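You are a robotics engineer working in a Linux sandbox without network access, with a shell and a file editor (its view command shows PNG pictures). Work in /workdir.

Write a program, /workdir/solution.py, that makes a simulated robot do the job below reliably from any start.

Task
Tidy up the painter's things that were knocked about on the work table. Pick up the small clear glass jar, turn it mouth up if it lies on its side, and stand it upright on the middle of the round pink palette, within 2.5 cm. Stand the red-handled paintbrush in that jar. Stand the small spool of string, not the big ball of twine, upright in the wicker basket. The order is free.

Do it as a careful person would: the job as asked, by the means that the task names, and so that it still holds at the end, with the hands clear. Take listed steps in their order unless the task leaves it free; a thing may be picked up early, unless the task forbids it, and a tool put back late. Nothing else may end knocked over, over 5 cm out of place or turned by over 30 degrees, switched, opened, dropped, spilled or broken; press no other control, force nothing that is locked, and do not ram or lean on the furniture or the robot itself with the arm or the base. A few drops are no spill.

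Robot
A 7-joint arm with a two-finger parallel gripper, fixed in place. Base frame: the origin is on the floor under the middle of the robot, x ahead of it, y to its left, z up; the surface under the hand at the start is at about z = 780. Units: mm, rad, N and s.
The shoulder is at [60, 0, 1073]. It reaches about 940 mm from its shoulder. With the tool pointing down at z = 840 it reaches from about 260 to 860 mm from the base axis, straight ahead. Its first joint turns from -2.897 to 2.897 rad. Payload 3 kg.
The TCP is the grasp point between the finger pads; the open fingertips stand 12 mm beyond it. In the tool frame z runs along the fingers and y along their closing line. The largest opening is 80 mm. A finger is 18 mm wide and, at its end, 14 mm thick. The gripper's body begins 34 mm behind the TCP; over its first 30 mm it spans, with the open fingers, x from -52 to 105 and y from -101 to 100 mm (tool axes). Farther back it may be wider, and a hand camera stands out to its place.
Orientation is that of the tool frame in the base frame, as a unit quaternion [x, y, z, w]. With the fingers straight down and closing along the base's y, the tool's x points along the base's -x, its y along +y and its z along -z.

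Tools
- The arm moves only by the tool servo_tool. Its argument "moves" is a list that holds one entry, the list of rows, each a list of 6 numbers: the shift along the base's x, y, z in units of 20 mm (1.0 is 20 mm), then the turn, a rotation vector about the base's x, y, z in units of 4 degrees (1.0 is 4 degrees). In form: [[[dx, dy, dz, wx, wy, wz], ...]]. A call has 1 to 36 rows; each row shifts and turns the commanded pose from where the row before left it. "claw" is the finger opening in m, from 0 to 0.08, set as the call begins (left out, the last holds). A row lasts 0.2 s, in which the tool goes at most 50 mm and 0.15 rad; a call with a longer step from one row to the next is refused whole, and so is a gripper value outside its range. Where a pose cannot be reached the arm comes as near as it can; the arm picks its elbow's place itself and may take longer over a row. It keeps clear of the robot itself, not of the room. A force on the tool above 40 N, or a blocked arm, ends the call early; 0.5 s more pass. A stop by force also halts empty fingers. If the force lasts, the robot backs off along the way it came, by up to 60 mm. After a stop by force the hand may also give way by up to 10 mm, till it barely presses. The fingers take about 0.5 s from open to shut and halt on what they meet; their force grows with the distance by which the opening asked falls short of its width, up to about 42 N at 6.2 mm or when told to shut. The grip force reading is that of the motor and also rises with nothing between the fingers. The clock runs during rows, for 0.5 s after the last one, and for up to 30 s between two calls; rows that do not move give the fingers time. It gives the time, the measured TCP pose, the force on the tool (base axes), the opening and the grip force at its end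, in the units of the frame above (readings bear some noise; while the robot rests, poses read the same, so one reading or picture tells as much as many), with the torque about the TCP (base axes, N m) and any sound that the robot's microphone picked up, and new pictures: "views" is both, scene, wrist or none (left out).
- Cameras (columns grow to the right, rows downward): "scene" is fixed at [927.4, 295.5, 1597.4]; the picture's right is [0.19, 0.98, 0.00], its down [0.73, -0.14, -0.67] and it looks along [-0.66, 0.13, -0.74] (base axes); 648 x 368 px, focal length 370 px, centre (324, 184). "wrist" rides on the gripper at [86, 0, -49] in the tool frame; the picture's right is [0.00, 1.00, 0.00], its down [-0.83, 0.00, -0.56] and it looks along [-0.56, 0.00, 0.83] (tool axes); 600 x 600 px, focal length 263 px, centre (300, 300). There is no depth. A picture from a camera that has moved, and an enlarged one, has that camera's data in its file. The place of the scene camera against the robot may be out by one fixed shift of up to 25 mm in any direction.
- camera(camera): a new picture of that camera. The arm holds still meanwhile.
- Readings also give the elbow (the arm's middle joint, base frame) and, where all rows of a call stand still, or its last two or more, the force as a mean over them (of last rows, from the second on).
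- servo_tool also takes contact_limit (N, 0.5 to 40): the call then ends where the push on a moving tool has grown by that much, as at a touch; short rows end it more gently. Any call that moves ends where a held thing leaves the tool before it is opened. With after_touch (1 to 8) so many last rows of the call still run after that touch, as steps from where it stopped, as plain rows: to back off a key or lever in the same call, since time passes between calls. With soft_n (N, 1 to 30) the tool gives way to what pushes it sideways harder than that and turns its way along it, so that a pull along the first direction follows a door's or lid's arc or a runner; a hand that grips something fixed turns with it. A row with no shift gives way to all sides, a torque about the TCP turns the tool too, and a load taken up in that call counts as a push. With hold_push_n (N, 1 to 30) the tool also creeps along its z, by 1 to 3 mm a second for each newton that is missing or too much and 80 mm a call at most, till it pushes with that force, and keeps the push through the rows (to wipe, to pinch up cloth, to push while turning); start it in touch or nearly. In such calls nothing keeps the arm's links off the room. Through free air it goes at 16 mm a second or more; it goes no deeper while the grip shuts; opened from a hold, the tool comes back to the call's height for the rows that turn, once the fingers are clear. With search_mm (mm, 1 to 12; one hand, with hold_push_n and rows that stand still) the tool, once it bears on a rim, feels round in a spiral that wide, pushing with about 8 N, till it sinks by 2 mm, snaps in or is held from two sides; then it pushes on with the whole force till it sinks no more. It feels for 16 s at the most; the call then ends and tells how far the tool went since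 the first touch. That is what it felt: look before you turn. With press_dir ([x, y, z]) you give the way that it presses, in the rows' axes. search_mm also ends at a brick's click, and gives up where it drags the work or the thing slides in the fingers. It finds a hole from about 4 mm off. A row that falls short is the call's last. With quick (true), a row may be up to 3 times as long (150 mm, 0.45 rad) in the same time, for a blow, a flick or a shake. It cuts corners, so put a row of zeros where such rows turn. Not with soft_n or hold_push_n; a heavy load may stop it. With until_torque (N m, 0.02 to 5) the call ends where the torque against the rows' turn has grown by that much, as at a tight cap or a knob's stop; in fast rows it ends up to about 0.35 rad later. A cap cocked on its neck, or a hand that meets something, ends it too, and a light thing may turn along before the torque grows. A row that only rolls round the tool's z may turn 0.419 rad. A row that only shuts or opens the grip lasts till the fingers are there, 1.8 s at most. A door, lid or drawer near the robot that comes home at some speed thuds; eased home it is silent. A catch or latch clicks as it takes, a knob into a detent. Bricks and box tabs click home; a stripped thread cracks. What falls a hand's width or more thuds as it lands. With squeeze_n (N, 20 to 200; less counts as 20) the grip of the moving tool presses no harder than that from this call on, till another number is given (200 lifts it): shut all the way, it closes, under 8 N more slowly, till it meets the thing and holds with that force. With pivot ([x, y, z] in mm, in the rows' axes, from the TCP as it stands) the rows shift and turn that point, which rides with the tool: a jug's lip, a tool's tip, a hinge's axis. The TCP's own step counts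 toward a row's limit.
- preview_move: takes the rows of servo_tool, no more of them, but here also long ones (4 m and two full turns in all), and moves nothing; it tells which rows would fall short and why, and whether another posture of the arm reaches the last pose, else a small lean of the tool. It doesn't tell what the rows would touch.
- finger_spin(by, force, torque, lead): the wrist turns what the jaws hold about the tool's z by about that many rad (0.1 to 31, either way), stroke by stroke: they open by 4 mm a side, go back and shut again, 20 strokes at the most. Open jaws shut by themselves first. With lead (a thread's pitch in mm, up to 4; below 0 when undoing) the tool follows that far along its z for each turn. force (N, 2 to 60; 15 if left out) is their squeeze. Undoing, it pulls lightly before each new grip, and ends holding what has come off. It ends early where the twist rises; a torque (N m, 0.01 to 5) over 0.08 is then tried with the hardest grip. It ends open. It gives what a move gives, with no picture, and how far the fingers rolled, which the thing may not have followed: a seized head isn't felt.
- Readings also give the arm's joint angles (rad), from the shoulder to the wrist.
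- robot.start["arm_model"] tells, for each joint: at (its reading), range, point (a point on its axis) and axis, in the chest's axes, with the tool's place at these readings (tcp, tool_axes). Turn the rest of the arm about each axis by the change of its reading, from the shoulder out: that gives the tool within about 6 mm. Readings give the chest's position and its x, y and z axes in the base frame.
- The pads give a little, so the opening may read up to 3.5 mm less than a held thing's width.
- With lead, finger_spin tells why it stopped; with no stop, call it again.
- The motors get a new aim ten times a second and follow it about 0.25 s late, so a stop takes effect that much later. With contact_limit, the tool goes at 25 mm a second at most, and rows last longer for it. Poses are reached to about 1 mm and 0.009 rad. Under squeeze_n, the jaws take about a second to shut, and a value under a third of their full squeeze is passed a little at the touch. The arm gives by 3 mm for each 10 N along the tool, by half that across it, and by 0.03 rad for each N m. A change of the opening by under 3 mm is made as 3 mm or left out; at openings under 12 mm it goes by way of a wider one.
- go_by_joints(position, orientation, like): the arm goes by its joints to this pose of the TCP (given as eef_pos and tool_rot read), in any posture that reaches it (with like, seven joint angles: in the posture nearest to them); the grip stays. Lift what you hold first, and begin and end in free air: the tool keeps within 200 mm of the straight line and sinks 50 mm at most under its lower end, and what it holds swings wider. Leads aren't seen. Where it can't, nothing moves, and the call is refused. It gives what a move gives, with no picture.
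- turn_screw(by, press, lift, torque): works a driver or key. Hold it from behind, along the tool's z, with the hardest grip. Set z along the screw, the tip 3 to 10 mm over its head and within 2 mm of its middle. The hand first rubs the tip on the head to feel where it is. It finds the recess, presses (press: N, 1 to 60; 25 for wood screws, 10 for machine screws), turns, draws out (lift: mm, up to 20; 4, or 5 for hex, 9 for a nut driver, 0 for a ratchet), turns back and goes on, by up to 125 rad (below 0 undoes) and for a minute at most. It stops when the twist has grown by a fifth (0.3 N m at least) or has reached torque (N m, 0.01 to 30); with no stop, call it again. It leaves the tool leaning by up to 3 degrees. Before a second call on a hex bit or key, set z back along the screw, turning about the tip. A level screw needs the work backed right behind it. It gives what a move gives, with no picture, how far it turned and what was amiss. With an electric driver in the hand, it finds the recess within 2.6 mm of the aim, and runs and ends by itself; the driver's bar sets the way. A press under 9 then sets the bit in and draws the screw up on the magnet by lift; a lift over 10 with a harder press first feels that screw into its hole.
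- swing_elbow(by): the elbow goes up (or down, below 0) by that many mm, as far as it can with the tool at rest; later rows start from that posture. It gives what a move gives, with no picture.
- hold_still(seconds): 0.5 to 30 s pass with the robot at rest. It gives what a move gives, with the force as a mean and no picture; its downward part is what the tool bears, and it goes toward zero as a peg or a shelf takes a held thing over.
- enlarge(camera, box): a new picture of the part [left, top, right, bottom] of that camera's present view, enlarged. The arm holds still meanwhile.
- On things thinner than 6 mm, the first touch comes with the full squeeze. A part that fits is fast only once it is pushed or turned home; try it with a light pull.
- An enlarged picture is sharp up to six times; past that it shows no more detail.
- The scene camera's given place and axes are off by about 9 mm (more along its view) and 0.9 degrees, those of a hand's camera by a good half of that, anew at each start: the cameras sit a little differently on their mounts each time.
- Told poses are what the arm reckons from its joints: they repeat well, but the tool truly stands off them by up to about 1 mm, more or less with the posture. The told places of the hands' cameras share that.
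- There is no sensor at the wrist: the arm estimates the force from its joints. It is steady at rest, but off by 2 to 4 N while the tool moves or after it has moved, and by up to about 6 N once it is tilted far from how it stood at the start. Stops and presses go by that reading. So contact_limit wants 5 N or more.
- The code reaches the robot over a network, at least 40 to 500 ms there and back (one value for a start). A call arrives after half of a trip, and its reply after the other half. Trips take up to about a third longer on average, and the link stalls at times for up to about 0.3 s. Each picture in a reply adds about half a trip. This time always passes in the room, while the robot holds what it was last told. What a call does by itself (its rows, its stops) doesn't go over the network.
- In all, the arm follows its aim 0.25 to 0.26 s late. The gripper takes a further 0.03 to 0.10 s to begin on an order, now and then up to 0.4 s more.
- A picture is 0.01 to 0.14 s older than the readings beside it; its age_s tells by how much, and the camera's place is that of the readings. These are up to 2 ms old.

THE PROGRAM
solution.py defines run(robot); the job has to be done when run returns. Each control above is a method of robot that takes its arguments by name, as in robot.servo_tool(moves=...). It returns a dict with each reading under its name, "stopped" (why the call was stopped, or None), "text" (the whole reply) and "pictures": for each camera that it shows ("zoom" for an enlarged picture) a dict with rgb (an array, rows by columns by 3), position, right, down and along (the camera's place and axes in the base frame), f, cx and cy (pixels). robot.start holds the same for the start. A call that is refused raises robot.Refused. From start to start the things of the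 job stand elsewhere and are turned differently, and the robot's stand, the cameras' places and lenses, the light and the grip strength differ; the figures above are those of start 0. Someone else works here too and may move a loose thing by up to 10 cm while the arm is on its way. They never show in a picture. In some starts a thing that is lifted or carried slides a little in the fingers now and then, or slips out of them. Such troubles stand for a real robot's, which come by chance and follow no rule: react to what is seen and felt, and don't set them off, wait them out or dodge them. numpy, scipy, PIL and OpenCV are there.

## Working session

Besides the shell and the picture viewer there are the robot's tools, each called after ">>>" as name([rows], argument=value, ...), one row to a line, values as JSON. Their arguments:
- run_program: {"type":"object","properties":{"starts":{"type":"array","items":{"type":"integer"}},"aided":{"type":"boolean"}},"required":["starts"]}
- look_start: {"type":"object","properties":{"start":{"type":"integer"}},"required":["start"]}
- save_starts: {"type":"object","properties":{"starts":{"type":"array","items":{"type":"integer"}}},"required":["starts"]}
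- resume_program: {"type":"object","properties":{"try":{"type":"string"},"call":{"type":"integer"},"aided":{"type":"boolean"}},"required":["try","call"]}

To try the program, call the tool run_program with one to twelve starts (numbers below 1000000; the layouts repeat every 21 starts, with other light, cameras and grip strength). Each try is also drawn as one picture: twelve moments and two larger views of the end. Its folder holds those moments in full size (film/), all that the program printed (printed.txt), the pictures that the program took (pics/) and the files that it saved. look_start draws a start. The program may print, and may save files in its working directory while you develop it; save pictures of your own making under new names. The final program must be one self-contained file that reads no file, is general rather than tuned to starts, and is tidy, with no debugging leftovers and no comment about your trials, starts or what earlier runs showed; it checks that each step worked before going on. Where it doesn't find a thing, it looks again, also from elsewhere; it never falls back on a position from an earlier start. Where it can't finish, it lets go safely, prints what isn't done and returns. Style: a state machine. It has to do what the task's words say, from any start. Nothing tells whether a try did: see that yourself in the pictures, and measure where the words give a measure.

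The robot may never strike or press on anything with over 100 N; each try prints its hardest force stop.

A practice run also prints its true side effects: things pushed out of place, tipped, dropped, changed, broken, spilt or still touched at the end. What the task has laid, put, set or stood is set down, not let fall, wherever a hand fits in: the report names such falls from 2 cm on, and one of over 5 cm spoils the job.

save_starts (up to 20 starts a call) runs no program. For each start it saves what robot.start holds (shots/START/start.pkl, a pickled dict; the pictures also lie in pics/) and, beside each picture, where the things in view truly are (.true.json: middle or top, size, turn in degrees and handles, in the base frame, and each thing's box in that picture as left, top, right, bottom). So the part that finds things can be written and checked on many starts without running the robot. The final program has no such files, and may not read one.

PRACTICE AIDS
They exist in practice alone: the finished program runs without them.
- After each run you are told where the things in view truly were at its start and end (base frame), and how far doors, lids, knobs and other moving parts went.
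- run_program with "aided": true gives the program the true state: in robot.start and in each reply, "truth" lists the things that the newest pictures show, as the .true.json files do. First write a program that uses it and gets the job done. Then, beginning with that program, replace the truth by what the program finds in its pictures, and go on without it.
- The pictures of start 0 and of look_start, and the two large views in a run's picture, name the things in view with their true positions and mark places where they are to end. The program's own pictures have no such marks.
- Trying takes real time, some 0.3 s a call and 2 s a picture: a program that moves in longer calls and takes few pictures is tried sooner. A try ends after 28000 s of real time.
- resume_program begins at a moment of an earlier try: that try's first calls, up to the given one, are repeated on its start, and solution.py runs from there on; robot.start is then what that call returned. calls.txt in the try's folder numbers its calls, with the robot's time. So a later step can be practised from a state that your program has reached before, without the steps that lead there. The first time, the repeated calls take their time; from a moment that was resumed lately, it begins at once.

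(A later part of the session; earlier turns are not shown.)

```bash
cd /workdir && cat src/b_eyes.py
```

```text
# ------------------------------------------------------------------------------------ vision

def table_colour(rgb):
    """The median colour of the yellow table top, or None where too little of it shows."""
    r, g, b = rgb[:380:2, ::2].reshape(-1, 3).T.astype(float) + 8
    yellow = (b < 0.66 * g) & (g > 0.6 * r) & (g < 1.08 * r) & (g > 100)
    if yellow.mean() < 0.1:
        return None
    unclipped = yellow & (r < 260)
    redness = np.median((r / g)[unclipped if unclipped.sum() > 300 else yellow])
    return np.median(g[yellow]) * np.array([redness, 1.0, np.median((b / g)[yellow])])


def log_colours(rgb, table):
    return np.log((cv2.GaussianBlur(rgb.astype(np.float32), (0, 0), 0.8) + 8) / np.float32(table))


def colour_maps(rgb, table):
    """How much each pixel looks like each material (0 to 255), judged against the table."""
    logs = log_colours(rgb, table)
    light, blue = logs[..., 1], logs[..., 2] - logs[..., 1]
    warm = logs[..., 0] - light + 0.3 * blue
    soft_blue, soft_warm = (cv2.GaussianBlur(m, (0, 0), 1.2) for m in (blue, warm))
    pink = ramp(blue, 0.6, 0.95) * ramp(warm, 0.3, 0.6)
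    red = ramp(warm, 0.25, 0.65) * ramp(blue, 1.0, 0.8)
    off_grey = warm - 0.3 * blue + 0.21, blue - 0.69
    chroma, white = np.hypot(*off_grey), light + np.minimum(np.minimum(*off_grey), 0)
    tan = (ramp(blue, 0.1, 0.25) * ramp(blue, 0.7, 0.55) * ramp(soft_warm, 0.02, 0.07)
           * ramp(warm, 0.42, 0.3) * ramp(light, -1.2, -0.85) * ramp(light, 0.2, 0.1))
    dark = cv2.morphologyEx(ramp(light, -0.5, -0.9), cv2.MORPH_CLOSE, disc(4))
    wood = (soft_blue < 0.15) & (light > -0.55) & (np.abs(soft_warm) < 0.17)
    sheen = (soft_blue < 0.45) & (light > 0.2 * soft_blue) & (np.abs(soft_warm) < 0.06)
    flat = wood | sheen | (pink > 0.5) | ((blue > 1.15) & (warm < 0.1))
    flat = cv2.morphologyEx(flat.astype(np.uint8), cv2.MORPH_OPEN, disc(2))
    maps = {"pink": pink, "red": red, "tan": tan, "dark": dark, "grey": ramp(chroma, 0.4, 0.15),
            "glass": ramp(chroma, 0.66, 0.2) * ramp(white, -0.75, -0.4), "wood": wood,
            "flat": cv2.morphologyEx(flat, cv2.MORPH_CLOSE, disc(2))}
    return {name: np.rint(255.0 * share).astype(np.uint8) for name, share in maps.items()}


def disc(radius):
    return cv2.getStructuringElement(cv2.MORPH_ELLIPSE, (2 * radius + 1, 2 * radius + 1))


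def outline(shape, rod, eye):
    """Points on the outline of a thing as seen from the eye, with their outward directions."""
    height = (eye - rod.foot) @ rod.axis
    across = eye - rod.foot - height * rod.axis + 1e-6
    toward = unit(across)
    frame = np.array([toward, np.cross(rod.axis, toward)])
    (s0, r0), (s1, r1) = shape.flank
    grazing = (r0 + (r1 - r0) * (height - s0) / (s1 - s0)) / np.linalg.norm(across)
    spacing = max(3.0, shape.radius / 10)
    points, tangents, outward = [], [], []
    for (s, radius, rounding), end in zip(shape.rims, (-1, 1)):
        angles = np.linspace(0, 2 * np.pi, int(2 * np.pi * radius / spacing), endpoint=False)
        in_ferrule = shape.name == BRUSH.name and end > 0
        angles = angles[(np.cos(angles) > grazing) != (end * (height - s) > 0 and not in_ferrule)]
        radial = np.c_[np.cos(angles), np.sin(angles)] @ frame
        points.append(station(rod, s) + radius * radial)
        tangents.append(np.c_[-np.sin(angles), np.cos(angles)] @ frame)
        outward.append(np.c_[radial * (not in_ferrule) + end * rod.axis,
                             np.full(len(angles), rounding)])
    if abs(grazing) < 1:
        share = np.linspace(0, 1, max(2, int((s1 - s0) / spacing)))
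        for side in (-1, 1):
            radial = np.array([grazing, side * np.sqrt(1 - grazing ** 2)]) @ frame
            a, b = station(rod, s0) + r0 * radial, station(rod, s1) + r1 * radial
            points.append(a + np.outer(share, b - a))
            tangents.append(np.tile(b - a, (len(share), 1)))
            outward.append(np.tile(np.append(radial, 0), (len(share), 1)))
    points, outward = np.vstack(points), np.vstack(outward)
    normals = unit(np.cross(np.vstack(tangents), points - eye))
    normals *= np.where(np.sum(normals * outward[:, :3], 1) < 0, -1, 1)[:, None]
    return points + outward[:, 3:] * normals, normals


class View:
    """A picture of the hand camera."""

    def __init__(self, reply, mount, table):
        picture = reply["pictures"]["wrist"]
        self.rgb, self.f = picture["rgb"], picture["f"]
        self.centre = np.array([picture["cx"], picture["cy"]])
        self.told_place = np.array(picture["position"])
        self.told_axes = np.array([picture[k] for k in ("right", "down", "along")]).T
        self.tcp, self.opening = np.array(reply["eef_pos"]), reply["width"]
        self.tool = Rotation.from_quat(reply["tool_rot"]).as_matrix()
        own = table_colour(self.rgb)
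        self.table = table if own is None else own
        self.maps = colour_maps(self.rgb, self.table)
        self.remount(mount)

    def remount(self, mount):
        self.eye = self.told_place + self.told_axes @ mount[:3]
        self.axes = self.told_axes @ Rotation.from_rotvec(mount[3:]).as_matrix()

    def project(self, points):
        local = (points - self.eye) @ self.axes
        return self.centre + self.f * local[..., :2] / np.maximum(local[..., 2:], 1.0)

    def on_plane(self, pixels, z=TABLE):
        rays = np.c_[(pixels - self.centre) / self.f, np.ones(len(pixels))] @ self.axes.T
        return self.eye + rays * ((z - self.eye[2]) / np.minimum(rays[:, 2:], -1e-3))

    def from_above(self, image, grid, height):
        """An image laid out on the cells of a floor grid that is raised by a height."""
        origin = grid[0, 0]
        span = np.c_[grid[0, 1] - origin, grid[1, 0] - origin, origin + height * UP - self.eye]
        lens = np.c_[self.f * np.eye(3, 2), np.append(self.centre - 0.5, 1)]
        return cv2.warpPerspective(image, lens @ self.axes.T @ span, grid.shape[1::-1],
                                   flags=cv2.INTER_LINEAR | cv2.WARP_INVERSE_MAP)

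    def cover(self, points, margin=0):
        """The mask of the pixels that a convex body covers."""
        mask = np.zeros(self.rgb.shape[:2], np.uint8)
        points = points[(points - self.eye) @ self.axes[:, 2] > 5]
        if len(points):
            corners = np.clip(self.project(points), -9000, 9000).astype(np.int32)
            cv2.fillConvexPoly(mask, cv2.convexHull(corners), 1)
        return (cv2.dilate(mask, disc(margin)) if margin else mask) > 0

    def cover_of(self, shape, rod, margin=0):
        mask = self.cover(outline(shape, rod, self.eye)[0], margin)
        if shape is BRUSH:
            head = shape._replace(radius=HEAD_RADIUS)
            mask |= self.cover(ring_points(head, rod, [FERRULE[0], shape.length], 12), margin)
        return mask

    @property
    def palm_row(self):
        return int(self.project(self.tcp + self.tool @ (20.0, 0.0, -34.0))[1]) - 16

    @cached_property
    def clear(self):
        """1 where the hand does not hide the room."""
        hidden = np.any([self.cover(self.tcp + part @ self.tool.T, 7)
                         for part in finger_parts(self.opening)], axis=0)
        hidden[self.palm_row:] = True
        return (~hidden).astype(np.uint8)

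    def hide(self, shape, rod):
        self.clear[self.cover_of(shape, rod, 5)] = 0

    @staticmethod
    def sample(image, pixels, order=1):
        where = np.moveaxis(pixels[..., ::-1] - 0.5, -1, 0)
        return ndimage.map_coordinates(image, where, np.float32, order, mode="constant")

    def colour(self, name, pixels):
        return self.sample(self.maps[name], pixels) / 255

    def sees(self, pixels):
        return self.sample(self.clear, pixels) > 0.99

    def contrast(self, shape, inner, outer):
        """How surely a thing ends between these pixels, and which of them can be seen."""
        return (self.colour(shape.colour, inner) - self.colour(shape.colour, outer),
                self.sees(inner) & self.sees(outer))

    @cached_property
    def grain(self):
        """Places and descriptors of the marks on the table top."""
        near_wood = cv2.morphologyEx(self.maps["wood"], cv2.MORPH_CLOSE, disc(5))
        marks, descriptors = cv2.SIFT_create(1200, contrastThreshold=0.012).detectAndCompute(
            cv2.cvtColor(self.rgb, cv2.COLOR_RGB2GRAY), near_wood)
        return np.array([m.pt for m in marks]).reshape(-1, 2) + 0.25, descriptors


class HeldView:
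    """A view of the held thing. It lies in the hand's shade, so any edge counts for it."""

    def __init__(self, view):
        self.view, self.eye, self.project = view, view.eye, view.project
        self.channels = cv2.split(log_colours(view.rgb, view.table))
        pads = [view.cover(view.tcp + tip @ view.tool.T) for tip in finger_parts(view.opening)[:2]]
        self.clear = (~np.any(pads, axis=0)).astype(np.float32)
        self.clear[view.palm_row:] = 0

    def contrast(self, shape, inner, outer):
        sample, colour = self.view.sample, self.view.colour
        edge = np.linalg.norm([sample(c, inner) - sample(c, outer) for c in self.channels], axis=0)
        own = np.maximum(colour(shape.colour, inner) - colour(shape.colour, outer), 0)
        return (0.65 * np.tanh(edge / 0.3) + 0.35 * own,
                sample(self.clear, inner) * sample(self.clear, outer) > 0.99)


class Mount:
    """The error of the hand camera's mount, found from marks that several pictures share."""

    ENOUGH_VIEWS = 11

    def __init__(self):
        self.error = np.zeros(6)
        self.views, self.pairs = [], []

    def learn(self, view):
        if len(self.views) >= self.ENOUGH_VIEWS or len(view.grain[0]) < 12:
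            return
        self.pairs += [pair for other in self.views[-5:] if (pair := self.match(view, other))]
        self.views.append(view)
        if self.pairs:
            self.error = least_squares(self.misfit, self.error, loss="soft_l1", f_scale=0.7,
                                       x_scale=[1, 1, 1, 0.002, 0.002, 0.002]).x
            for known in self.views:
                known.remount(self.error)

    @staticmethod
    def match(one, other):
        (a, a_looks), (b, b_looks) = one.grain, other.grain
        near = np.linalg.norm(one.on_plane(a)[:, None] - other.on_plane(b), axis=2) < 45
        found = cv2.BFMatcher().knnMatch(a_looks, b_looks, 2, mask=near.astype(np.uint8))
        good = [m[0] for m in found if len(m) == 2 and m[0].distance < 0.75 * m[1].distance]
        if len(good) < 12:
            return None
        a, b = a[[m.queryIdx for m in good]], b[[m.trainIdx for m in good]]
        plane, agree = cv2.findHomography(a, b, cv2.RANSAC, 1.5)
        if plane is None or agree.sum() < 12:
            return None
        return one, other, a[agree.ravel() > 0], b[agree.ravel() > 0]

    def misfit(self, error):
        for view in self.views:
            view.remount(error)
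        return np.concatenate([error / (10, 10, 10, 0.02, 0.02, 0.02)]
                              + [(one.on_plane(a) - other.on_plane(b))[:, :2].ravel()
                                 for one, other, a, b in self.pairs])


# A posture turns a few numbers into a rod: where they start, and how far each may stray.
Posture = namedtuple("Posture", "build start spread")
Fit = namedtuple("Fit", "rod score seen")


def standing(shape, point, z=TABLE, inverted=False):
    def build(p):
        foot = np.array([p[0], p[1], z])
        return Rod(foot + shape.length * UP, -UP) if inverted else Rod(foot, UP)
    return Posture(build, point[:2], (50, 50))


def lying(shape, point, azimuth, slope=0.0, z=TABLE, play=0.1):
    def build(p):
        axis = np.cos(p[3]) * level(p[2]) + np.sin(p[3]) * UP
        height = z + (shape.flank[0][1] * np.cos(p[3]) + shape.length / 2 * abs(np.sin(p[3])))
        return Rod(np.array([p[0], p[1], height]) - axis * shape.length / 2, axis)
    return Posture(build, (point[0], point[1], azimuth, slope), (50, 50, 1.0, play))


def leaning(foot, axis):
    """A rod with its foot at a known height, free to lean any way."""
    return Posture(lambda p: Rod(np.array([p[0], p[1], foot[2]]), unit(np.array([p[2], p[3], 1]))),
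                   (*foot[:2], *axis[:2] / axis[2]), (10, 10, 0.5, 0.5))


def gripped(view, hold, play, slide=0.0, turn=0.0):
    """A held rod that may have slid along itself, or turned about the closing line."""
    reach = hold.foot @ hold.axis
    pivot = hold.foot - reach * hold.axis

    def build(p):
        axis = Rotation.from_rotvec((0, p[2], 0)).apply(hold.axis)
        foot = pivot + (reach + p[0]) * axis + p[1] * np.cross((0, 1, 0), axis) + (0, p[3], 0)
        return Rod(view.tcp + view.tool @ foot, view.tool @ axis)
    return Posture(build, (slide * play, 0, turn, 0), (play, 3, 0.3, 1))


def edge_offsets(view, shape, rod, reach):
    """For the points of a thing's outline: how far off, in pixels, its colour really ends."""
    points, normals = outline(shape, rod, view.eye)
    pixels = view.project(points)
    out = view.project(points + normals) - pixels
    scale = np.maximum(np.linalg.norm(out, axis=1), 1e-6)
    steps = np.arange(-10, 11) * np.maximum(reach * scale / 8, 0.5)[:, None]
    probes = pixels[:, None] + unit(out)[:, None] * steps[..., None]
    drop, shown = view.contrast(shape, probes[:, :-3], probes[:, 3:])
    drop = np.maximum(drop[:, :-1] + drop[:, 1:], 0) / 2 * shown[:, :-1] * shown[:, 1:]
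    ticks = np.arange(-8, 9)
    peak = np.argmax(drop * np.exp(-(ticks / 9.0) ** 2), axis=1)
    near = drop ** 2 * (np.abs(ticks - ticks[peak][:, None]) <= 2)
    offset = np.sum(near * steps[:, 2:-2], 1) / (near.sum(1) + 1e-9)
    return points, normals * scale[:, None], offset, drop[np.arange(len(peak)), peak], scale


def outline_score(shape, rod, views):
    """The contrast along a thing's outline (1 at best), and how much of the outline shows."""
    contrasts, total = [], 0
    for view in views:
        points, normals = outline(shape, rod, view.eye)
        pixels = view.project(points)
        out = view.project(points + normals) - pixels
        step = unit(out) * np.maximum(0.08 * shape.radius * np.linalg.norm(out, axis=1), 2)[:, None]
        contrast, shown = view.contrast(shape, pixels - step, pixels + step)
        contrasts.append(contrast[shown])
        total += len(points) / len(views)
    contrasts = np.concatenate(contrasts)
    enough = min(0.35 * len(views), 1.2) * total
    return contrasts.sum() / max(len(contrasts), enough), len(contrasts) / total


def fit(shape, posture, views, reaches=(16, 12, 8, 5, 3, 3)):
    """Move a thing's outline onto the edges of its colour in all the views."""
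    start, spread = np.array(posture.start, float), np.array(posture.spread, float)
    values = start.copy()
    for reach in reaches:
        rod = posture.build(values)
        nudged = [posture.build(values + nudge) for nudge in 1e-3 * np.diag(spread)]
        shifts = np.array([n.foot - rod.foot for n in nudged]) * 1e3
        turns = np.cross(rod.axis, [n.axis for n in nudged]) * 1e3
        rows, wanted = [np.eye(len(values))], [(start - values) / spread]
        for view in views:
            points, normals, offset, drop, scale = edge_offsets(view, shape, rod, reach)
            weight = 0.5 * drop / np.hypot(1, offset / np.maximum(0.4 * reach * scale, 0.7))
            motion = normals @ shifts.T + np.cross(points - rod.foot, normals) @ turns.T
            rows.append(weight[:, None] * motion)
            wanted.append(weight * offset)
        values += spread * np.linalg.lstsq(np.vstack(rows), np.concatenate(wanted), rcond=None)[0]
    rod = posture.build(values)
    return Fit(rod, *outline_score(shape, rod, views))


def mean_colour(views, colour, points):
    """A colour's strength at points in space, over the views that see them."""
    total, count = 0.0, 0.0
    for view in views:
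        pixels = view.project(points)
        shown = view.sees(pixels)
        total, count = total + shown * view.colour(colour, pixels), count + shown
    return total / np.maximum(count, 1)


def floor_grid(centre, reach, step):
    xs, ys = (np.arange(c - reach, c + reach, step) for c in centre[:2])
    return np.stack(np.meshgrid(xs, ys, [TABLE], indexing="ij"), -1)[:, :, 0]


def table_top(views, grid):
    """The cells of a floor grid that lie on the table."""
    wood = ndimage.binary_opening(mean_colour(views, "wood", grid) > 0.5, iterations=3)
    top = np.zeros(wood.shape, np.uint8)
    if wood.any():
        cv2.fillConvexPoly(top, cv2.convexHull(cv2.findNonZero(wood.astype(np.uint8))), 1)
    return top > 0


def patterned_tops(views, grid):
    """Points where all the views show the same pattern: they lie on top of something."""
    def mean(image):
        return cv2.blur(image, (7, 7))

    greys = [cv2.GaussianBlur(view.rgb.mean(2, dtype=np.float32), (0, 0),
                              2.0 * view.f / (view.eye[2] - TABLE)) for view in views]
    best, tops = np.zeros(grid.shape[:2]), np.full(grid.shape[:2], np.nan)
    for height in np.arange(0, 140, 3.0):
        total = energy = count = 0
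        for view, grey in zip(views, greys):
            shown = np.float32(mean(np.float32(view.from_above(view.clear, grid, height))) > 0.99)
            pattern = view.from_above(grey, grid, height)
            pattern -= mean(pattern)
            pattern *= shown / np.sqrt(mean(pattern ** 2) + 9)
            total, energy, count = total + pattern, energy + pattern ** 2, count + shown
        agreement = mean((total ** 2 - energy) / np.maximum(count * (count - 1), 1))
        agreement = np.where(agreement > np.where(count > 2, 0.55, 0.75), agreement, 0)
        tops[agreement > 0.9 * best] = height
        best = np.maximum(best, agreement)
    return (grid + tops[..., None] * UP)[best > 0]


def blobs(shape, views, grid, allowed, lies, count=8):
    """The most likely places and directions for a thing, from its colour seen from above."""
    step = grid[1, 0, 0] - grid[0, 0, 0]
    half = shape.rims[1][0] / 2
    colour = mean_colour(views, shape.colour, grid + UP * (shape.radius if lies else half))
    border = max(8.0, 0.3 * shape.radius)
    span = int((np.hypot(half, shape.radius) + border) / step) + 1
    x, y = np.mgrid[-span:span + 1, -span:span + 1] * step
    azimuths = np.arange(0, np.pi, min(np.pi / 8, shape.radius / half)) if lies else [0.0]
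    responses = []
    for a in azimuths:
        along, across = x * np.cos(a) + y * np.sin(a), y * np.cos(a) - x * np.sin(a)
        out = (np.maximum(np.abs(along) - half, np.abs(across) - shape.radius) if lies
               else np.hypot(x, y) - 0.9 * shape.radius)
        inside, around = out <= 0, (out > step / 2) & (out <= border + step / 2)
        responses.append(cv2.filter2D(colour, -1, inside / inside.sum() - around / around.sum()))
    best = np.max(responses, axis=0) * allowed
    peaks = np.argwhere((best > 0.2) & (best == ndimage.maximum_filter(best, int(40 / step))))
    return [(grid[i, j], azimuths[np.argmax([r[i, j] for r in responses])])
            for i, j in sorted(peaks, key=lambda p: -best[p[0], p[1]])[:count]]


def appraise(shape, posture, views):
    """Fit a thing, and temper the score of its outline by what else it has to show."""
    mouth_up = shape is JAR and is_upright(posture.build(posture.start))
    rod, score, seen = fit(LIP if mouth_up else shape, posture, views)
    if shape is JAR and -0.06 < rod.axis[2] < 0.13:
        flat = lying(JAR, middle(JAR, rod), bearing(rod.axis), JAR_SLOPE, play=0.001)
        rod, score, seen = fit(JAR, flat, views, (5, 3, 3))

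    def along(colour, span):
        return mean_colour(views, colour, station(rod, np.linspace(*span, 6))).mean()

    if shape is BRUSH and rod.axis[2] > 0.7:
        score = outline_score(STEM, rod, views)[0]
    elif shape is BRUSH:
        score *= 0.55 + 0.45 * ramp(along("grey", FERRULE) - along("grey", BRISTLES), 0, 0.6)
    if shape is JAR:
        if mouth_up:
            score = 0.7 * score + 0.3 * outline_score(JAR, rod, views)[0]
            score *= FAINTER_ON_PINK if rod.foot[2] > TABLE else 1.0
        elif abs(rod.axis[2]) < 0.7:
            score *= 0.9 + 0.2 * lip_bulge(rod, views)
        score *= 1 - 0.6 * along("tan", (20, 65))
    if shape is SPOOL:
        score *= 0.92 + 0.08 * hole_at_top(rod, views)
    return Fit(rod, score, seen)


def lip_bulge(rod, views):
    """How much wider a lying jar is at its mouth than at its foot, from -1 to 1."""
    bulges = []
    for view in views:
        stations = station(rod, np.array([[79.0, 81.0], [4.0, 6.0]]))[:, :, None, None]
        aside = unit(np.cross(rod.axis, view.eye - rod.foot))
        pixels = view.project(stations + np.multiply.outer([[-31.0, -33.0], [31.0, 33.0]], aside))
        if view.sees(pixels).all():
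            mouth, foot = view.colour("glass", pixels)
            bulges.append(mouth.mean() - foot.mean())
    return np.clip(2 * np.mean(bulges), -1, 1) if bulges else 0.0


def hole_at_top(rod, views):
    """Whether the spool's hole is at its top (1) or at its foot (-1); 0 if neither end shows."""
    votes, total = 0.0, 0.0
    for view, (end, side) in itertools.product(views, ((0, -1), (SPOOL.length, 1))):
        hole, face = (view.project(ring_points(SPOOL._replace(radius=radius), rod, [end], 8))
                      for radius in (HOLE_RADIUS / 2, 2 * HOLE_RADIUS))
        sight = view.eye - station(rod, end)
        pixels_across = 2 * HOLE_RADIUS * view.f * side * (sight @ rod.axis) / (sight @ sight)
        weight = ramp(pixels_across, 3, 8) * view.sees(face).all()
        inside, around = (view.sample(view.rgb[..., 1], pixels) + 1 for pixels in (hole, face))
        votes += weight * side * (2 * ramp(inside.min() / np.median(around), 0.8, 0.6) - 1)
        total += weight
    return votes / max(total, 1.0)


def rest_height(point, things, bases=(BASKET, PALETTE)):
    """The height of what a thing stands on at this point."""
    for shape in bases:
        if shape in things and level_distance(point, things[shape].foot) < 0.65 * shape.radius:
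            return things[shape].foot[2] + shape.floor
    return TABLE


def bed_height(point, things):
    """The height of what the lower end of a lying thing rests on."""
    return rest_height(point, things, (BASKET,))


def is_in_basket(shape, things):
    return bed_height(middle(shape, things[shape]), things) > TABLE


def postures_in_jar(jar):
    yield leaning(station(jar, JAR.floor), UP)
    for azimuth in np.arange(0, 2 * np.pi, np.pi / 6):
        yield leaning(station(jar, JAR.floor) - 20 * level(azimuth), unit(level(azimuth) + 2 * UP))


def search(shape, views, grid, allowed, things):
    """The best fit of a thing within the allowed cells, given the things that may carry it."""
    postures = []
    if shape is not BRUSH:
        for point, _ in blobs(shape, views, grid, allowed, False):
            z = rest_height(point, things) if shape in LOOSE else TABLE
            postures.append(standing(shape, point, z))
            if shape in LOOSE:
                postures.append(standing(shape, point, z, inverted=True))
    if shape in LOOSE:
        for point, azimuth in blobs(shape, views, grid, allowed, True):
            for a in (azimuth, azimuth + np.pi):
                to_middle = (shape.length - shape.rims[1][0]) / 2 * level(a)
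                postures.append(lying(shape, point + to_middle, a, z=bed_height(point, things)))
    if shape is BRUSH and JAR in things and is_upright(things[JAR]):
        postures += postures_in_jar(things[JAR])
    fits = [appraise(shape, posture, views) for posture in postures]
    return max(fits, key=lambda found: found.score, default=Fit(None, 0.0, 0.0))


def refit(shape, rod, views, things):
    """Fit a thing again, starting from where it was last seen."""
    centre = middle(shape, rod)
    if abs(rod.axis[2]) > 0.95 and shape is not BRUSH:
        z = rest_height(centre, things) if shape in LOOSE else TABLE
        posture = standing(shape, centre, z, inverted=rod.axis[2] < 0)
    elif rod.axis[2] > 0.7:
        posture = leaning(*rod)
    else:
        posture = lying(shape, centre, bearing(rod.axis), np.arcsin(rod.axis[2]),
                        bed_height(centre, things), 0.1 if len(views) > 1 else 0.001)
    return appraise(shape, posture, views)


def fit_in_hand(shape, hold, view, play=15.0):
    """How a thing lies in the tool's axes, given how it is thought to; None if it isn't there.

    The play is how far it may have slid along itself. Faint glass has to fit clearly better
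    somewhere else before it counts as moved.
    """
    close_up, sure = [HeldView(view)], {BRUSH: 0.85, JAR: 0.68, SPOOL: 0.86}[shape]
    rod, score, _ = fit(shape, gripped(view, hold, play), close_up, (5, 3, 3, 2, 2))
    if score < sure:
        for slide, turn in itertools.product((0, -0.8, 0.8), (0, -0.2, 0.2, -0.45, 0.45)):
            other = fit(shape, gripped(view, hold, play, slide, turn), close_up, (8, 5, 3, 2, 2))
            if other.score > score + 0.04:
                rod, score, _ = other
    if score < 0.7 * sure:
        return None
    unmoved = Rod(view.tcp + view.tool @ hold.foot, view.tool @ hold.axis)
    if shape is JAR and score < outline_score(shape, unmoved, close_up)[0] + 0.09:
        return hold
    return Rod((rod.foot - view.tcp) @ view.tool, rod.axis @ view.tool)
```

```bash
cd /workdir && cat src/c_plan.py
```

```text
# ---------------------------------------------------------------------------------- planning

class Room:
    """What stands on the table: the job's things, and whatever else no picture sees past."""

    STEP, REACH, HEIGHT, LOW = 8.0, 760.0, 260.0, 110.0

    def __init__(self, views, centre, things, earlier=None):
        """Low things may have been moved since the earlier map; tall ones stay where they are."""
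        self.things = things
        grid = floor_grid(centre, self.REACH, self.STEP)
        top = table_top(views, grid)
        tops = patterned_tops(views, floor_grid(centre, self.REACH, 4.0))
        floors = [self.free_down_to(view, tops) for view in views]

        def hidden(points):
            return np.all([view.sample(floor, view.project(points), 0) < TABLE + self.HEIGHT
                           - points[..., 2] for view, floor in zip(views, floors)], axis=0)

        feet = ndimage.binary_opening(top & hidden(grid + self.STEP * UP), np.ones((2, 2)))
        from_feet = ndimage.distance_transform_edt(~feet) * self.STEP
        heights = np.arange(self.STEP, self.HEIGHT, self.STEP)
        solid = np.zeros(top.shape + heights.shape, bool)
        for k, height in enumerate(heights):
            cells = from_feet <= 0.4 * min(height, 150)
            solid[cells, k] = hidden(grid[cells] + height * UP)
        self.solid = ndimage.binary_propagation(solid & (heights == self.STEP), mask=solid)
        if earlier:
            self.solid &= earlier.solid | (heights < self.LOW)
        self.origin = grid[0, 0] + self.STEP * UP
        self.clutter = (ndimage.distance_transform_edt(~self.solid) - 0.5) * self.STEP
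        self.inland = ndimage.distance_transform_edt(top)[..., None] * self.STEP

    def free_down_to(self, view, tops):
        """For each pixel, how far down from the top of the map its ray is known to be free."""
        depth = np.zeros(view.clear.shape, np.float32)
        pixels = view.project(tops)
        shown = view.sees(pixels)
        columns, rows = pixels[shown].astype(int).T
        np.maximum.at(depth, (rows, columns), TABLE + self.HEIGHT - 6 - tops[shown, 2])
        depth = cv2.morphologyEx(depth, cv2.MORPH_CLOSE, disc(6))
        covers = [view.cover_of(shape, rod, 5) for shape, rod in self.things.items()]
        depth[np.any(covers + [view.maps["flat"] > 0], axis=0)] = self.HEIGHT
        return depth * view.clear

    def with_thing(self, shape, rod):
        room = copy.copy(self)
        room.things = {**self.things, shape: rod}
        return room

    def lookup(self, field, points):
        cells = np.moveaxis((points - self.origin) / self.STEP, -1, 0)
        return ndimage.map_coordinates(field, cells, order=1, mode="nearest")

    def gap(self, points, ignore=(), table=True):
        """The least distance from each set of points to anything in the room."""
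        height = points[..., 2] - TABLE
        gaps = [self.lookup(self.clutter, points) + np.maximum(height - self.HEIGHT, 0)]
        gaps += [distance_to(shape, rod, points) for shape, rod in self.things.items()
                 if shape not in ignore]
        return np.min(gaps + [height] * table, axis=(0, -1))


class Arm:
    """A model of the arm that follows tool paths, to rank them before any is tried."""

    LENGTH, STRAIGHT_ELBOW, BULK_RADIUS = 400.0, 0.5, 62.0
    MAST = np.array([-160.0, 175.0, 0.0])

    def __init__(self, start):
        model = start["arm_model"]
        self.at, self.axes = np.array(model["at"]), np.array(model["axis"])
        self.points = np.array(model["point"]) + start["chest position"]
        self.low, self.high = np.array(model["range"]).T
        self.low[3] = max(self.low[3], self.STRAIGHT_ELBOW)
        self.tcp = np.array(model["tcp"]) + start["chest position"]
        self.tool = Rotation.from_matrix(np.array(model["tool_axes"]).T).as_matrix()
        self.shoulder = self.points[1]

    def chain(self, joints):
        turn, shift = np.tile(np.eye(3), (len(joints), 1, 1)), np.zeros((len(joints), 3))
        axes, points = [], []
        for axis, point, angle in zip(self.axes, self.points, (joints - self.at).T):
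            axes.append(turn @ axis)
            points.append(turn @ point + shift)
            turn = turn @ Rotation.from_rotvec(np.outer(angle, unit(axis))).as_matrix()
            shift = points[-1] - turn @ point
        return np.stack(axes, 1), np.stack(points, 1), turn @ self.tcp + shift, turn @ self.tool

    def follow(self, joints, paths):
        """Joint angles, the arm's bulk and the tool's miss (mm) at each pose of each path."""
        joints = np.tile(joints, (len(paths), 1))
        record = []
        for poses in np.swapaxes(paths, 0, 1):
            wanted = tool_axes(poses)
            for attempt in range(4):
                axes, points, tcp, tool = self.chain(joints)
                error = np.c_[(poses[:, :3] - tcp) / self.LENGTH,
                              np.cross(tool, wanted, axis=1).sum(2) / 2]
                if attempt == 3:
                    break
                jacobian = np.concatenate(
                    [np.cross(axes, tcp[:, None] - points) / self.LENGTH, axes], 2)
                transposed = np.swapaxes(jacobian, 1, 2)
                pull = 0.15 * (ramp(joints - self.low, 0.5, 0) - ramp(self.high - joints, 0.5, 0))
                rest = error[..., None] - transposed @ pull[..., None]
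                step = jacobian @ np.linalg.solve(transposed @ jacobian + 2e-4 * np.eye(6), rest)
                joints = np.clip(joints + np.clip(pull + step[..., 0], -0.3, 0.3),
                                 self.low, self.high)
            record.append((joints, self.bulk(axes, points),
                           self.LENGTH * np.linalg.norm(error, axis=1)))
        return [np.stack(column, 1) for column in zip(*record)]

    @staticmethod
    def bulk(axes, points):
        """The middles of balls that hold the elbow, the forearm and the housings of the wrist."""
        elbow, wrist, flange = points[:, 3], points[:, 4], points[:, 6]
        return np.stack([elbow, (2 * wrist + elbow) / 3 + 50 * axes[:, 5], wrist,
                         wrist + 70 * axes[:, 5], flange, flange - 135 * axes[:, 6]], 1)

    def strain(self, joints, paths, room, judged_from=0):
        """A cost for nearness to the joints' ends and to the room; infinite if out of reach."""
        angles, bulk, miss = (part[:, judged_from:] for part in self.follow(joints, paths))
        slack = np.minimum(angles - self.low, self.high - angles).min(1)
        gap = room.gap(bulk).min(1) - self.BULK_RADIUS
        cost = (np.sum(6 * ramp(slack, 0.45, 0) ** 2, 1) + 4 * ramp(gap, 40, 0) ** 2
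                + 6 * ramp(level_distance(bulk[:, :, 0], self.MAST).min(1), 160, 90) ** 2)
        return np.where((miss.max(1) < 4) & (slack.min(1) > 0.03) & (gap > 0), cost, np.inf)

    def arc(self, start, goal, count, bend=0.0):
        """Poses from start to goal round the shoulder, bent toward it. Takes arrays too."""
        def polar(pose):
            rel = pose[..., :3] - self.shoulder
            return np.concatenate([np.stack([level_distance(rel, 0), bearing(rel)], -1),
                                   pose[..., 2:]], -1)[..., None, :]

        share = np.linspace(0, 1, count)[:, None]
        path = polar(start) * (1 - share) + polar(goal) * share
        path[..., :1] -= bend * np.sin(np.pi * share)
        path[..., :2] = self.shoulder[:2] + path[..., :1] * np.stack(
            [np.cos(path[..., 1]), np.sin(path[..., 1])], -1)
        return path

    def rest_pose(self, pose):
        """An easy pose high over the table, on the same side of the robot as the given one."""
        azimuth = bearing(pose[:3] - self.shoulder)
        return np.array([*(self.shoulder + 450 * level(azimuth))[:2], TABLE + 360,
                         azimuth + np.pi, -0.1])

    def rest_joints(self, pose):
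        return [bearing(pose[:3] - self.shoulder), self.at[1], 0, self.at[3], 0, self.at[5], 0]

    def headings(self, point, only=None):
        """The headings that the last joint may allow at a point; else those equal to only."""
        inward = bearing(point - self.shoulder) + np.pi
        turns = (np.arange(-self.high[6], -self.low[6], 0.26) if only is None
                 else wrap(only - inward) + 2 * np.pi * np.arange(-1, 2))
        return inward + turns[(turns > -self.high[6] - 0.6) & (turns < -self.low[6] + 0.6)]


Load = namedtuple("Load", "shape hold")
Plan = namedtuple("Plan", "cost grasp load setting home")

OPENING = {JAR: FULL_OPENING, SPOOL: FULL_OPENING, BRUSH: 40.0, PALETTE: 50.0, BASKET: 50.0}
STAND_OFF, WICKER_GIVE, INSIDE_OF_RIM = 85.0, 4.0, 96.0
RETREAT = {JAR: STAND_OFF, SPOOL: STAND_OFF, BRUSH: 110.0}


def tightness(gap, least=3.0):
    return np.where(gap > least, 5 * ramp(gap, 25, 0) ** 2, np.inf)


def palm_tightness(shape, rod, poses):
    """A cost for how near the palm comes to the thing that the fingers take."""
    return tightness(distance_to(shape, rod, to_world(poses, HAND)).min(1) + 6 * (shape is BRUSH))


class Planner:
    """Chooses how to grasp a thing, how to set it down, and the way between."""

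    def __init__(self, arm, room):
        self.arm, self.room = arm, room

    def route(self, start, goal, load=None, margin=30.0):
        """The lowest way from start to goal that clears the room by the margin.

        A load is carried round what is in its way, if it stays lower so, and over the table.
        """
        points = [HAND, *finger_parts(FULL_OPENING)] + ([surface_points(*load)] if load else [])
        rises, ways = np.arange(0, 330, 15.0), []
        long_carry = load and level_distance(start[:2], goal[:2]) > 250
        for bend in (0, 90, 180, 270) if long_carry else (0,):
            path = self.arm.arc(start, goal, 17, bend)
            gaps = self.room.gap(to_world(path, np.vstack(points))[:, None]
                                 + rises[:, None, None] * UP, ignore=[load.shape] if load else [])
            heights = path[:, 2] + np.max((gaps < margin) * (rises + 15), axis=1)
            for a, b in itertools.combinations(range(len(path)), 2):
                heights[a:b + 1] = np.maximum(heights[a:b + 1],
                                              np.linspace(heights[a], heights[b], b - a + 1))
            path[:, 2] = heights
            risks = (ramp(self.room.lookup(self.room.inland, path[:, :3]), 100, 0)
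                     + ramp(level_distance(path[:, :3], self.arm.shoulder), 420, 320))
            ways.append((heights.mean() + 200 * risks.mean() + bend / 10, path))
        return np.vstack([start, min(ways, key=lambda way: way[0])[1], goal])

    def lifted_clear(self, pose, load=None, margin=30.0):
        return self.route(pose, pose, load, margin)[1]

    def way_out(self, pose, retreat):
        """The way of the empty hand: back along the fingers, then up to rest."""
        return self.route(backed(pose, retreat), self.arm.rest_pose(pose))

    def grasps(self, shape, rod, home):
        """Sets of poses that hold a thing alike, each with a cost for how poor that hold is."""
        if abs(rod.axis[2]) > 0.8 and shape is not BRUSH:
            end = station(rod, shape.length) if rod.axis[2] > 0 else rod.foot
            leans, depths = {SPOOL: ((0, -10, -17, -23, -30, -42), (5, 9, 15, 20, 25)),
                             JAR: ((0, -15, 15, -45, 40), (24,))}[shape]
            for lean, depth in itertools.product(np.radians(leans), depths):
                poses = self.poses_on(shape, end, UP, np.pi / 2 - abs(lean), depth, lean,
                                      self.arm.headings(end))
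                yield poses, (3 if shape is JAR else 1) * abs(lean) + 6 * ramp(depth, 25, 0)
            return
        slants, depths = {
            SPOOL: ((0, 30, 45, 55), (28,)), JAR: ((0, 22, 30, 37, 45, 52), (42,)),
            BRUSH: ((0, 8, 15, 22, 30), (74, 90, 102) if home else (74, 115, 155))}[shape]
        bite = 4.0 if shape is JAR else 0.0
        end = station(rod, shape.length)
        for side, slant, depth in itertools.product((1, -1), np.radians(slants), depths):
            lean = side * (slant - np.arcsin(rod.axis[2]))
            poses = self.poses_on(shape, end, rod.axis, slant, depth, lean,
                                  self.arm.headings(end, only=bearing(side * rod.axis)), bite)
            blinded = shape is BRUSH and side > 0
            yield poses, abs(depth - depths[0]) / 16 + 6 * blinded

    def grasps_in_basket(self, rod, pose, joints):
        """The best poses that take a spool lying in the basket, if need be askew or by its top."""
        rows = []
        for along, side, skew in itertools.product(range(10, 70, 14), (1, -1),
                                                   np.linspace(-0.6, 0.6, 7)):
            point = station(rod, along)
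            slack = FULL_OPENING / 2 - 3 - (SPOOL.radius + 9 * abs(np.sin(skew))) / np.cos(skew)
            for heading in self.arm.headings(point, only=bearing(side * rod.axis) + skew):
                across = level(heading + np.pi / 2)
                aside = np.clip((self.room.things[BASKET].foot - point) @ across, -slack, slack)
                rows += [(*(point + aside * across), heading, lean, bite,
                          bite / 3 + 5 * abs(skew) + abs(along - SPOOL.length / 2) / 16)
                         for lean in np.linspace(-0.75, 0.75, 11) for bite in (6, 12, 17)]
        poses, bites, flaws = np.hsplit(np.array(rows), [5, 6])
        poses = backed(poses, bites)
        cost = flaws[:, 0] + self.crowding(SPOOL, poses, True) + palm_tightness(SPOOL, rod, poses)
        poses, cost = self.with_strain(poses, cost, pose, joints, 30, STAND_OFF)
        return [(poses[k, None], cost[k]) for k in np.argsort(cost)[:8]]

    @staticmethod
    def poses_on(shape, end, out, slant, depth, lean, headings, bite=0.0):
        """Poses that take a thing at most this far from an end, without the palm meeting it.

        The bite is how far short of the thing's axis the fingers stop.
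        """
        if shape is not BRUSH and slant > 0:
            depth = min(depth, (31 + bite - shape.radius * np.cos(slant)) / np.sin(slant))
        point = end - depth * out
        lowest = TABLE + 1.5 + 12 * np.cos(lean) + 9 * abs(np.sin(lean))
        poses = np.array([(*point, heading, lean) for heading in headings])
        return backed(poses, max(bite, (lowest - point[2]) / np.cos(lean)))

    def settings(self, load, home, laid):
        """Poses that stand or lay a held thing down, at its home or on the table, with costs."""
        shape, hold = load
        lean, anchor = np.arctan2(-hold.axis[0], -hold.axis[2]), hold.foot
        if home:
            base = self.room.things[HOME_OF[shape]]
            inward = -level(bearing(base.foot - self.arm.shoulder))
            spots = [(station(base, HOME_OF[shape].floor) + short * inward, short / 30)
                     for short in ((0, 14, 26, 36, 46) if shape is SPOOL else (0,))]
        else:
            spots = self.free_spots(shape)
        if laid:
            lean, anchor = wrap(lean - np.sign(lean) * np.pi / 2), middle(shape, hold)
            spots = [(spot + shape.flank[0][1] * UP, cost) for spot, cost in spots]
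        rows = [(*spot, heading, np.clip(lean, -1.6, 1.6), cost) for spot, cost in spots
                if abs(lean) < 1.8 for heading in self.arm.headings(spot)]
        poses, cost = np.hsplit(np.array(rows).reshape(-1, 6), [5])
        poses[:, :3] -= tool_axes(poses) @ anchor
        under = (HOME_OF[shape], PALETTE) if home else ()
        cost = cost[:, 0] + self.crowding(shape, poses) + tightness(self.room.gap(
            to_world(poses, surface_points(*load)), [shape, *under], table=False), 0)
        if laid:
            beyond = to_world(poses, station(hold, shape.length + np.array([40.0, 100.0])))
            outward = unit(poses[:, :2] - self.arm.shoulder[:2])
            cost += 4 * np.abs(np.sum((tool_axes(poses) @ hold.axis)[:, :2] * outward, 1))
            cost += 12 + 5 * ramp(self.room.gap(beyond + 40 * UP, [shape], table=False), 100, 0)
        return poses, cost

    def free_spots(self, shape, count=6):
        """Open places on the table near a thing, with costs."""
        now = middle(shape, self.room.things[shape])
        spots = floor_grid(now, 480, 40).reshape(-1, 3)
        space = np.minimum(self.room.gap(spots[:, None] + 15 * UP, [shape], table=False),
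                           self.room.lookup(self.room.inland, spots))
        cost = (level_distance(spots, now) / 200 + 6 * ramp(space, 140, 50)
                + np.abs(level_distance(spots, self.arm.shoulder) - 500) / 50)
        return [(spots[k], cost[k]) for k in np.argsort(cost + 100 * (space < 60))[:count]
                if space[k] >= 60]

    def crowding(self, shape, poses, in_basket=False):
        """A cost for how near the open hand comes to the room at and just before poses."""
        near = np.stack([backed(poses, distance) for distance in (0, 25, 55)], 1)
        hand, fingers = (to_world(near, np.vstack(part))
                         for part in (HAND, finger_parts(OPENING[shape])))
        ignore = [shape, BASKET] if in_basket else [shape]
        gaps = [self.room.gap(hand, ignore), self.room.gap(fingers, ignore, table=False)]
        if in_basket:
            gaps += [leeway_in_basket(self.room.things[BASKET], points).min(-1) + WICKER_GIVE
                     for points in (hand, fingers)]
        return tightness(np.min(gaps, axis=(0, 2)), 1.0)

    def with_strain(self, poses, cost, pose, joints, rise=0.0, retreat=0.0):
        """Add what it costs the arm to be over, at and behind the poses; drop what it can't do."""
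        poses, cost = poses[np.isfinite(cost)], cost[np.isfinite(cost)]
        if len(poses):
            over = shifted(poses, rise * UP)
            paths = np.hstack([self.arm.arc(pose, over, 16), self.arm.arc(over, poses, 3),
                               self.arm.arc(poses, backed(poses, retreat), 3)])
            cost = cost + self.arm.strain(joints, paths, self.room, 15)
        return poses[np.isfinite(cost)], cost[np.isfinite(cost)]

    def easy_settings(self, load, home, pose, joints):
        """The settings that the arm can reach. Away from home a thing may also be laid down."""
        can_stand = load.shape is not BRUSH and not is_in_basket(load.shape, self.room.things)
        options = [self.settings(load, home, laid)
                   for laid in ((False,) if home else (False, True) if can_stand else (True,))]
        return self.with_strain(*map(np.concatenate, zip(*options)), pose, joints,
                                self.hover_height(load.shape, home), RETREAT[load.shape])

    def plans(self, shape, home, pose, joints):
        """Ways to move a thing, about the best first, each with the whole path of the hand."""
        rod, plans = self.room.things[shape], []
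        in_basket = is_in_basket(shape, self.room.things)
        for grasps, flaw in (self.grasps_in_basket(rod, pose, joints)
                             if in_basket and shape is SPOOL and abs(rod.axis[2]) < 0.8
                             else self.grasps(shape, rod, home)):
            load = Load(shape, rod_in_tool(grasps[0], rod))
            cost = flaw + self.crowding(shape, grasps, in_basket)
            if shape is BRUSH:
                cost += palm_tightness(shape, rod, grasps)
            grasps, grasp_cost = self.with_strain(grasps, cost, pose, joints, 30, STAND_OFF)
            if not len(grasps):
                continue
            settings, set_cost = self.easy_settings(load, home, pose, joints)
            cost = (grasp_cost[:, None] + set_cost + 0.1 * np.abs(grasps[:, None, 3] - pose[3])
                    + 0.5 * np.abs(grasps[:, None, 3] - settings[:, 3]))
            for g, s in zip(*np.unravel_index(np.argsort(cost, axis=None)[:8], cost.shape)):
                plans.append(Plan(cost[g, s], grasps[g], load, settings[s], home))
        plans.sort(key=lambda plan: plan.cost)
        for first in range(0, min(len(plans), 96), 24):
            batch = plans[first:first + 24]
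            yield from self.ranked(batch, [
                np.vstack([self.route(pose, backed(plan.grasp, STAND_OFF)), plan.grasp,
                           self.delivery(plan.grasp, plan)]) for plan in batch], joints)

    def replans(self, plan, pose, joints):
        """Ways to set down what is held, best first, each with the rest of the path."""
        settings, cost = self.easy_settings(plan.load, plan.home, pose, joints)
        cost += 1.5 * np.abs(settings[:, 3] - plan.setting[3])
        plans = [plan._replace(cost=cost[k], setting=settings[k]) for k in np.argsort(cost)[:12]]
        return self.ranked(plans, [self.delivery(pose, other) for other in plans], joints)

    def pushes(self, shape, goal, pose, joints):
        """Ways to slide the palette or the basket to a goal with the open fingertips."""
        now = self.room.things[shape].foot
        way = unit(goal - now)
        ahead = -9 - np.sqrt(shape.radius ** 2 - (OPENING[shape] / 2) ** 2)
        if shape is BASKET and way @ (self.arm.shoulder - now) > 0:
            ahead = INSIDE_OF_RIM
        height, leans = {PALETTE: (14.5, (0,)), BASKET: (86, (0, 0.3, -0.3))}[shape]
        headings = np.concatenate([self.arm.headings(now, bearing(s * way)) for s in (1, -1)])
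        plans, paths = [], []
        for heading, lean in itertools.product(headings, leans):
            stroke = np.array([(*(point + ahead * way + height * UP), heading, lean)
                               for point in (now - 14 * way, now, (now + goal) / 2, goal)])
            cost = self.crowding(shape, stroke).max() + 5 * abs(lean)
            plans.append(Plan(cost, stroke[0], None, stroke[-1], True))
            paths.append(np.vstack([self.route(pose, backed(stroke[0], STAND_OFF)), stroke,
                                    self.way_out(stroke[-1], STAND_OFF)]))
        return self.ranked(plans, paths, joints)

    def pulls(self, pose, joints):
        """Ways to draw the basket nearer, as far as there is room for it."""
        now = self.room.things[BASKET].foot
        for distance in (130, 100, 70, 45):
            goal = now - distance * level(bearing(now - self.arm.shoulder))
            wall = ring_points(BASKET, Rod(goal, UP), [30, 60, 90], 60)
            if self.room.gap(wall, [BASKET, SPOOL], table=False) > 12:
                yield from self.pushes(BASKET, goal, pose, joints)

    def delivery(self, start, plan):
        shape, hold = plan.load
        after = Planner(self.arm, self.room.with_thing(shape, rod_in_world(plan.setting, hold)))
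        return np.vstack([self.route(start, self.hover(plan), plan.load, 20), plan.setting,
                          after.way_out(plan.setting, RETREAT[shape])])

    @staticmethod
    def hover_height(shape, home):
        return (30 if shape is BRUSH else 20) + (HOME_OF[shape].length if home else 0)

    def hover(self, plan):
        """The pose from which the thing goes straight down to its place."""
        return shifted(plan.setting, self.hover_height(plan.load.shape, plan.home) * UP)

    def ranked(self, plans, paths, joints):
        if not plans:
            return []
        dense = np.array([resampled(path, 110) for path in paths])
        cost = [plan.cost for plan in plans] + self.arm.strain(joints, dense, self.room)
        return [(plans[k], paths[k]) for k in np.argsort(cost) if np.isfinite(cost[k])]


def path_marks(path):
    """The distance along a path at each of its poses; a radian counts as 300 mm."""
    steps = np.diff(path, axis=0)
    return np.append(0, np.cumsum(np.maximum(np.linalg.norm(steps[:, :3], axis=1),
                                             300 * np.linalg.norm(steps[:, 3:], axis=1)) + 1e-6))


def resampled(path, count, eased=False):
    """So many poses along a path, without its first; eased, they crowd toward its ends."""
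    marks, share = path_marks(path), np.arange(1, count + 1) / count
    if eased:
        share = share - 0.3 * np.sin(2 * np.pi * share) / (2 * np.pi)
    return np.stack([np.interp(share * marks[-1], marks, column) for column in path.T], 1)


def thinned(path, count):
    """At most so many poses of a path, its corners among them."""
    while len(path) > count:
        bend = np.linalg.norm(np.diff(path, 2, axis=0) * (1, 1, 1, 300, 300), axis=1)
        path = np.delete(path, 1 + np.argmin(bend), axis=0)
    return path
```

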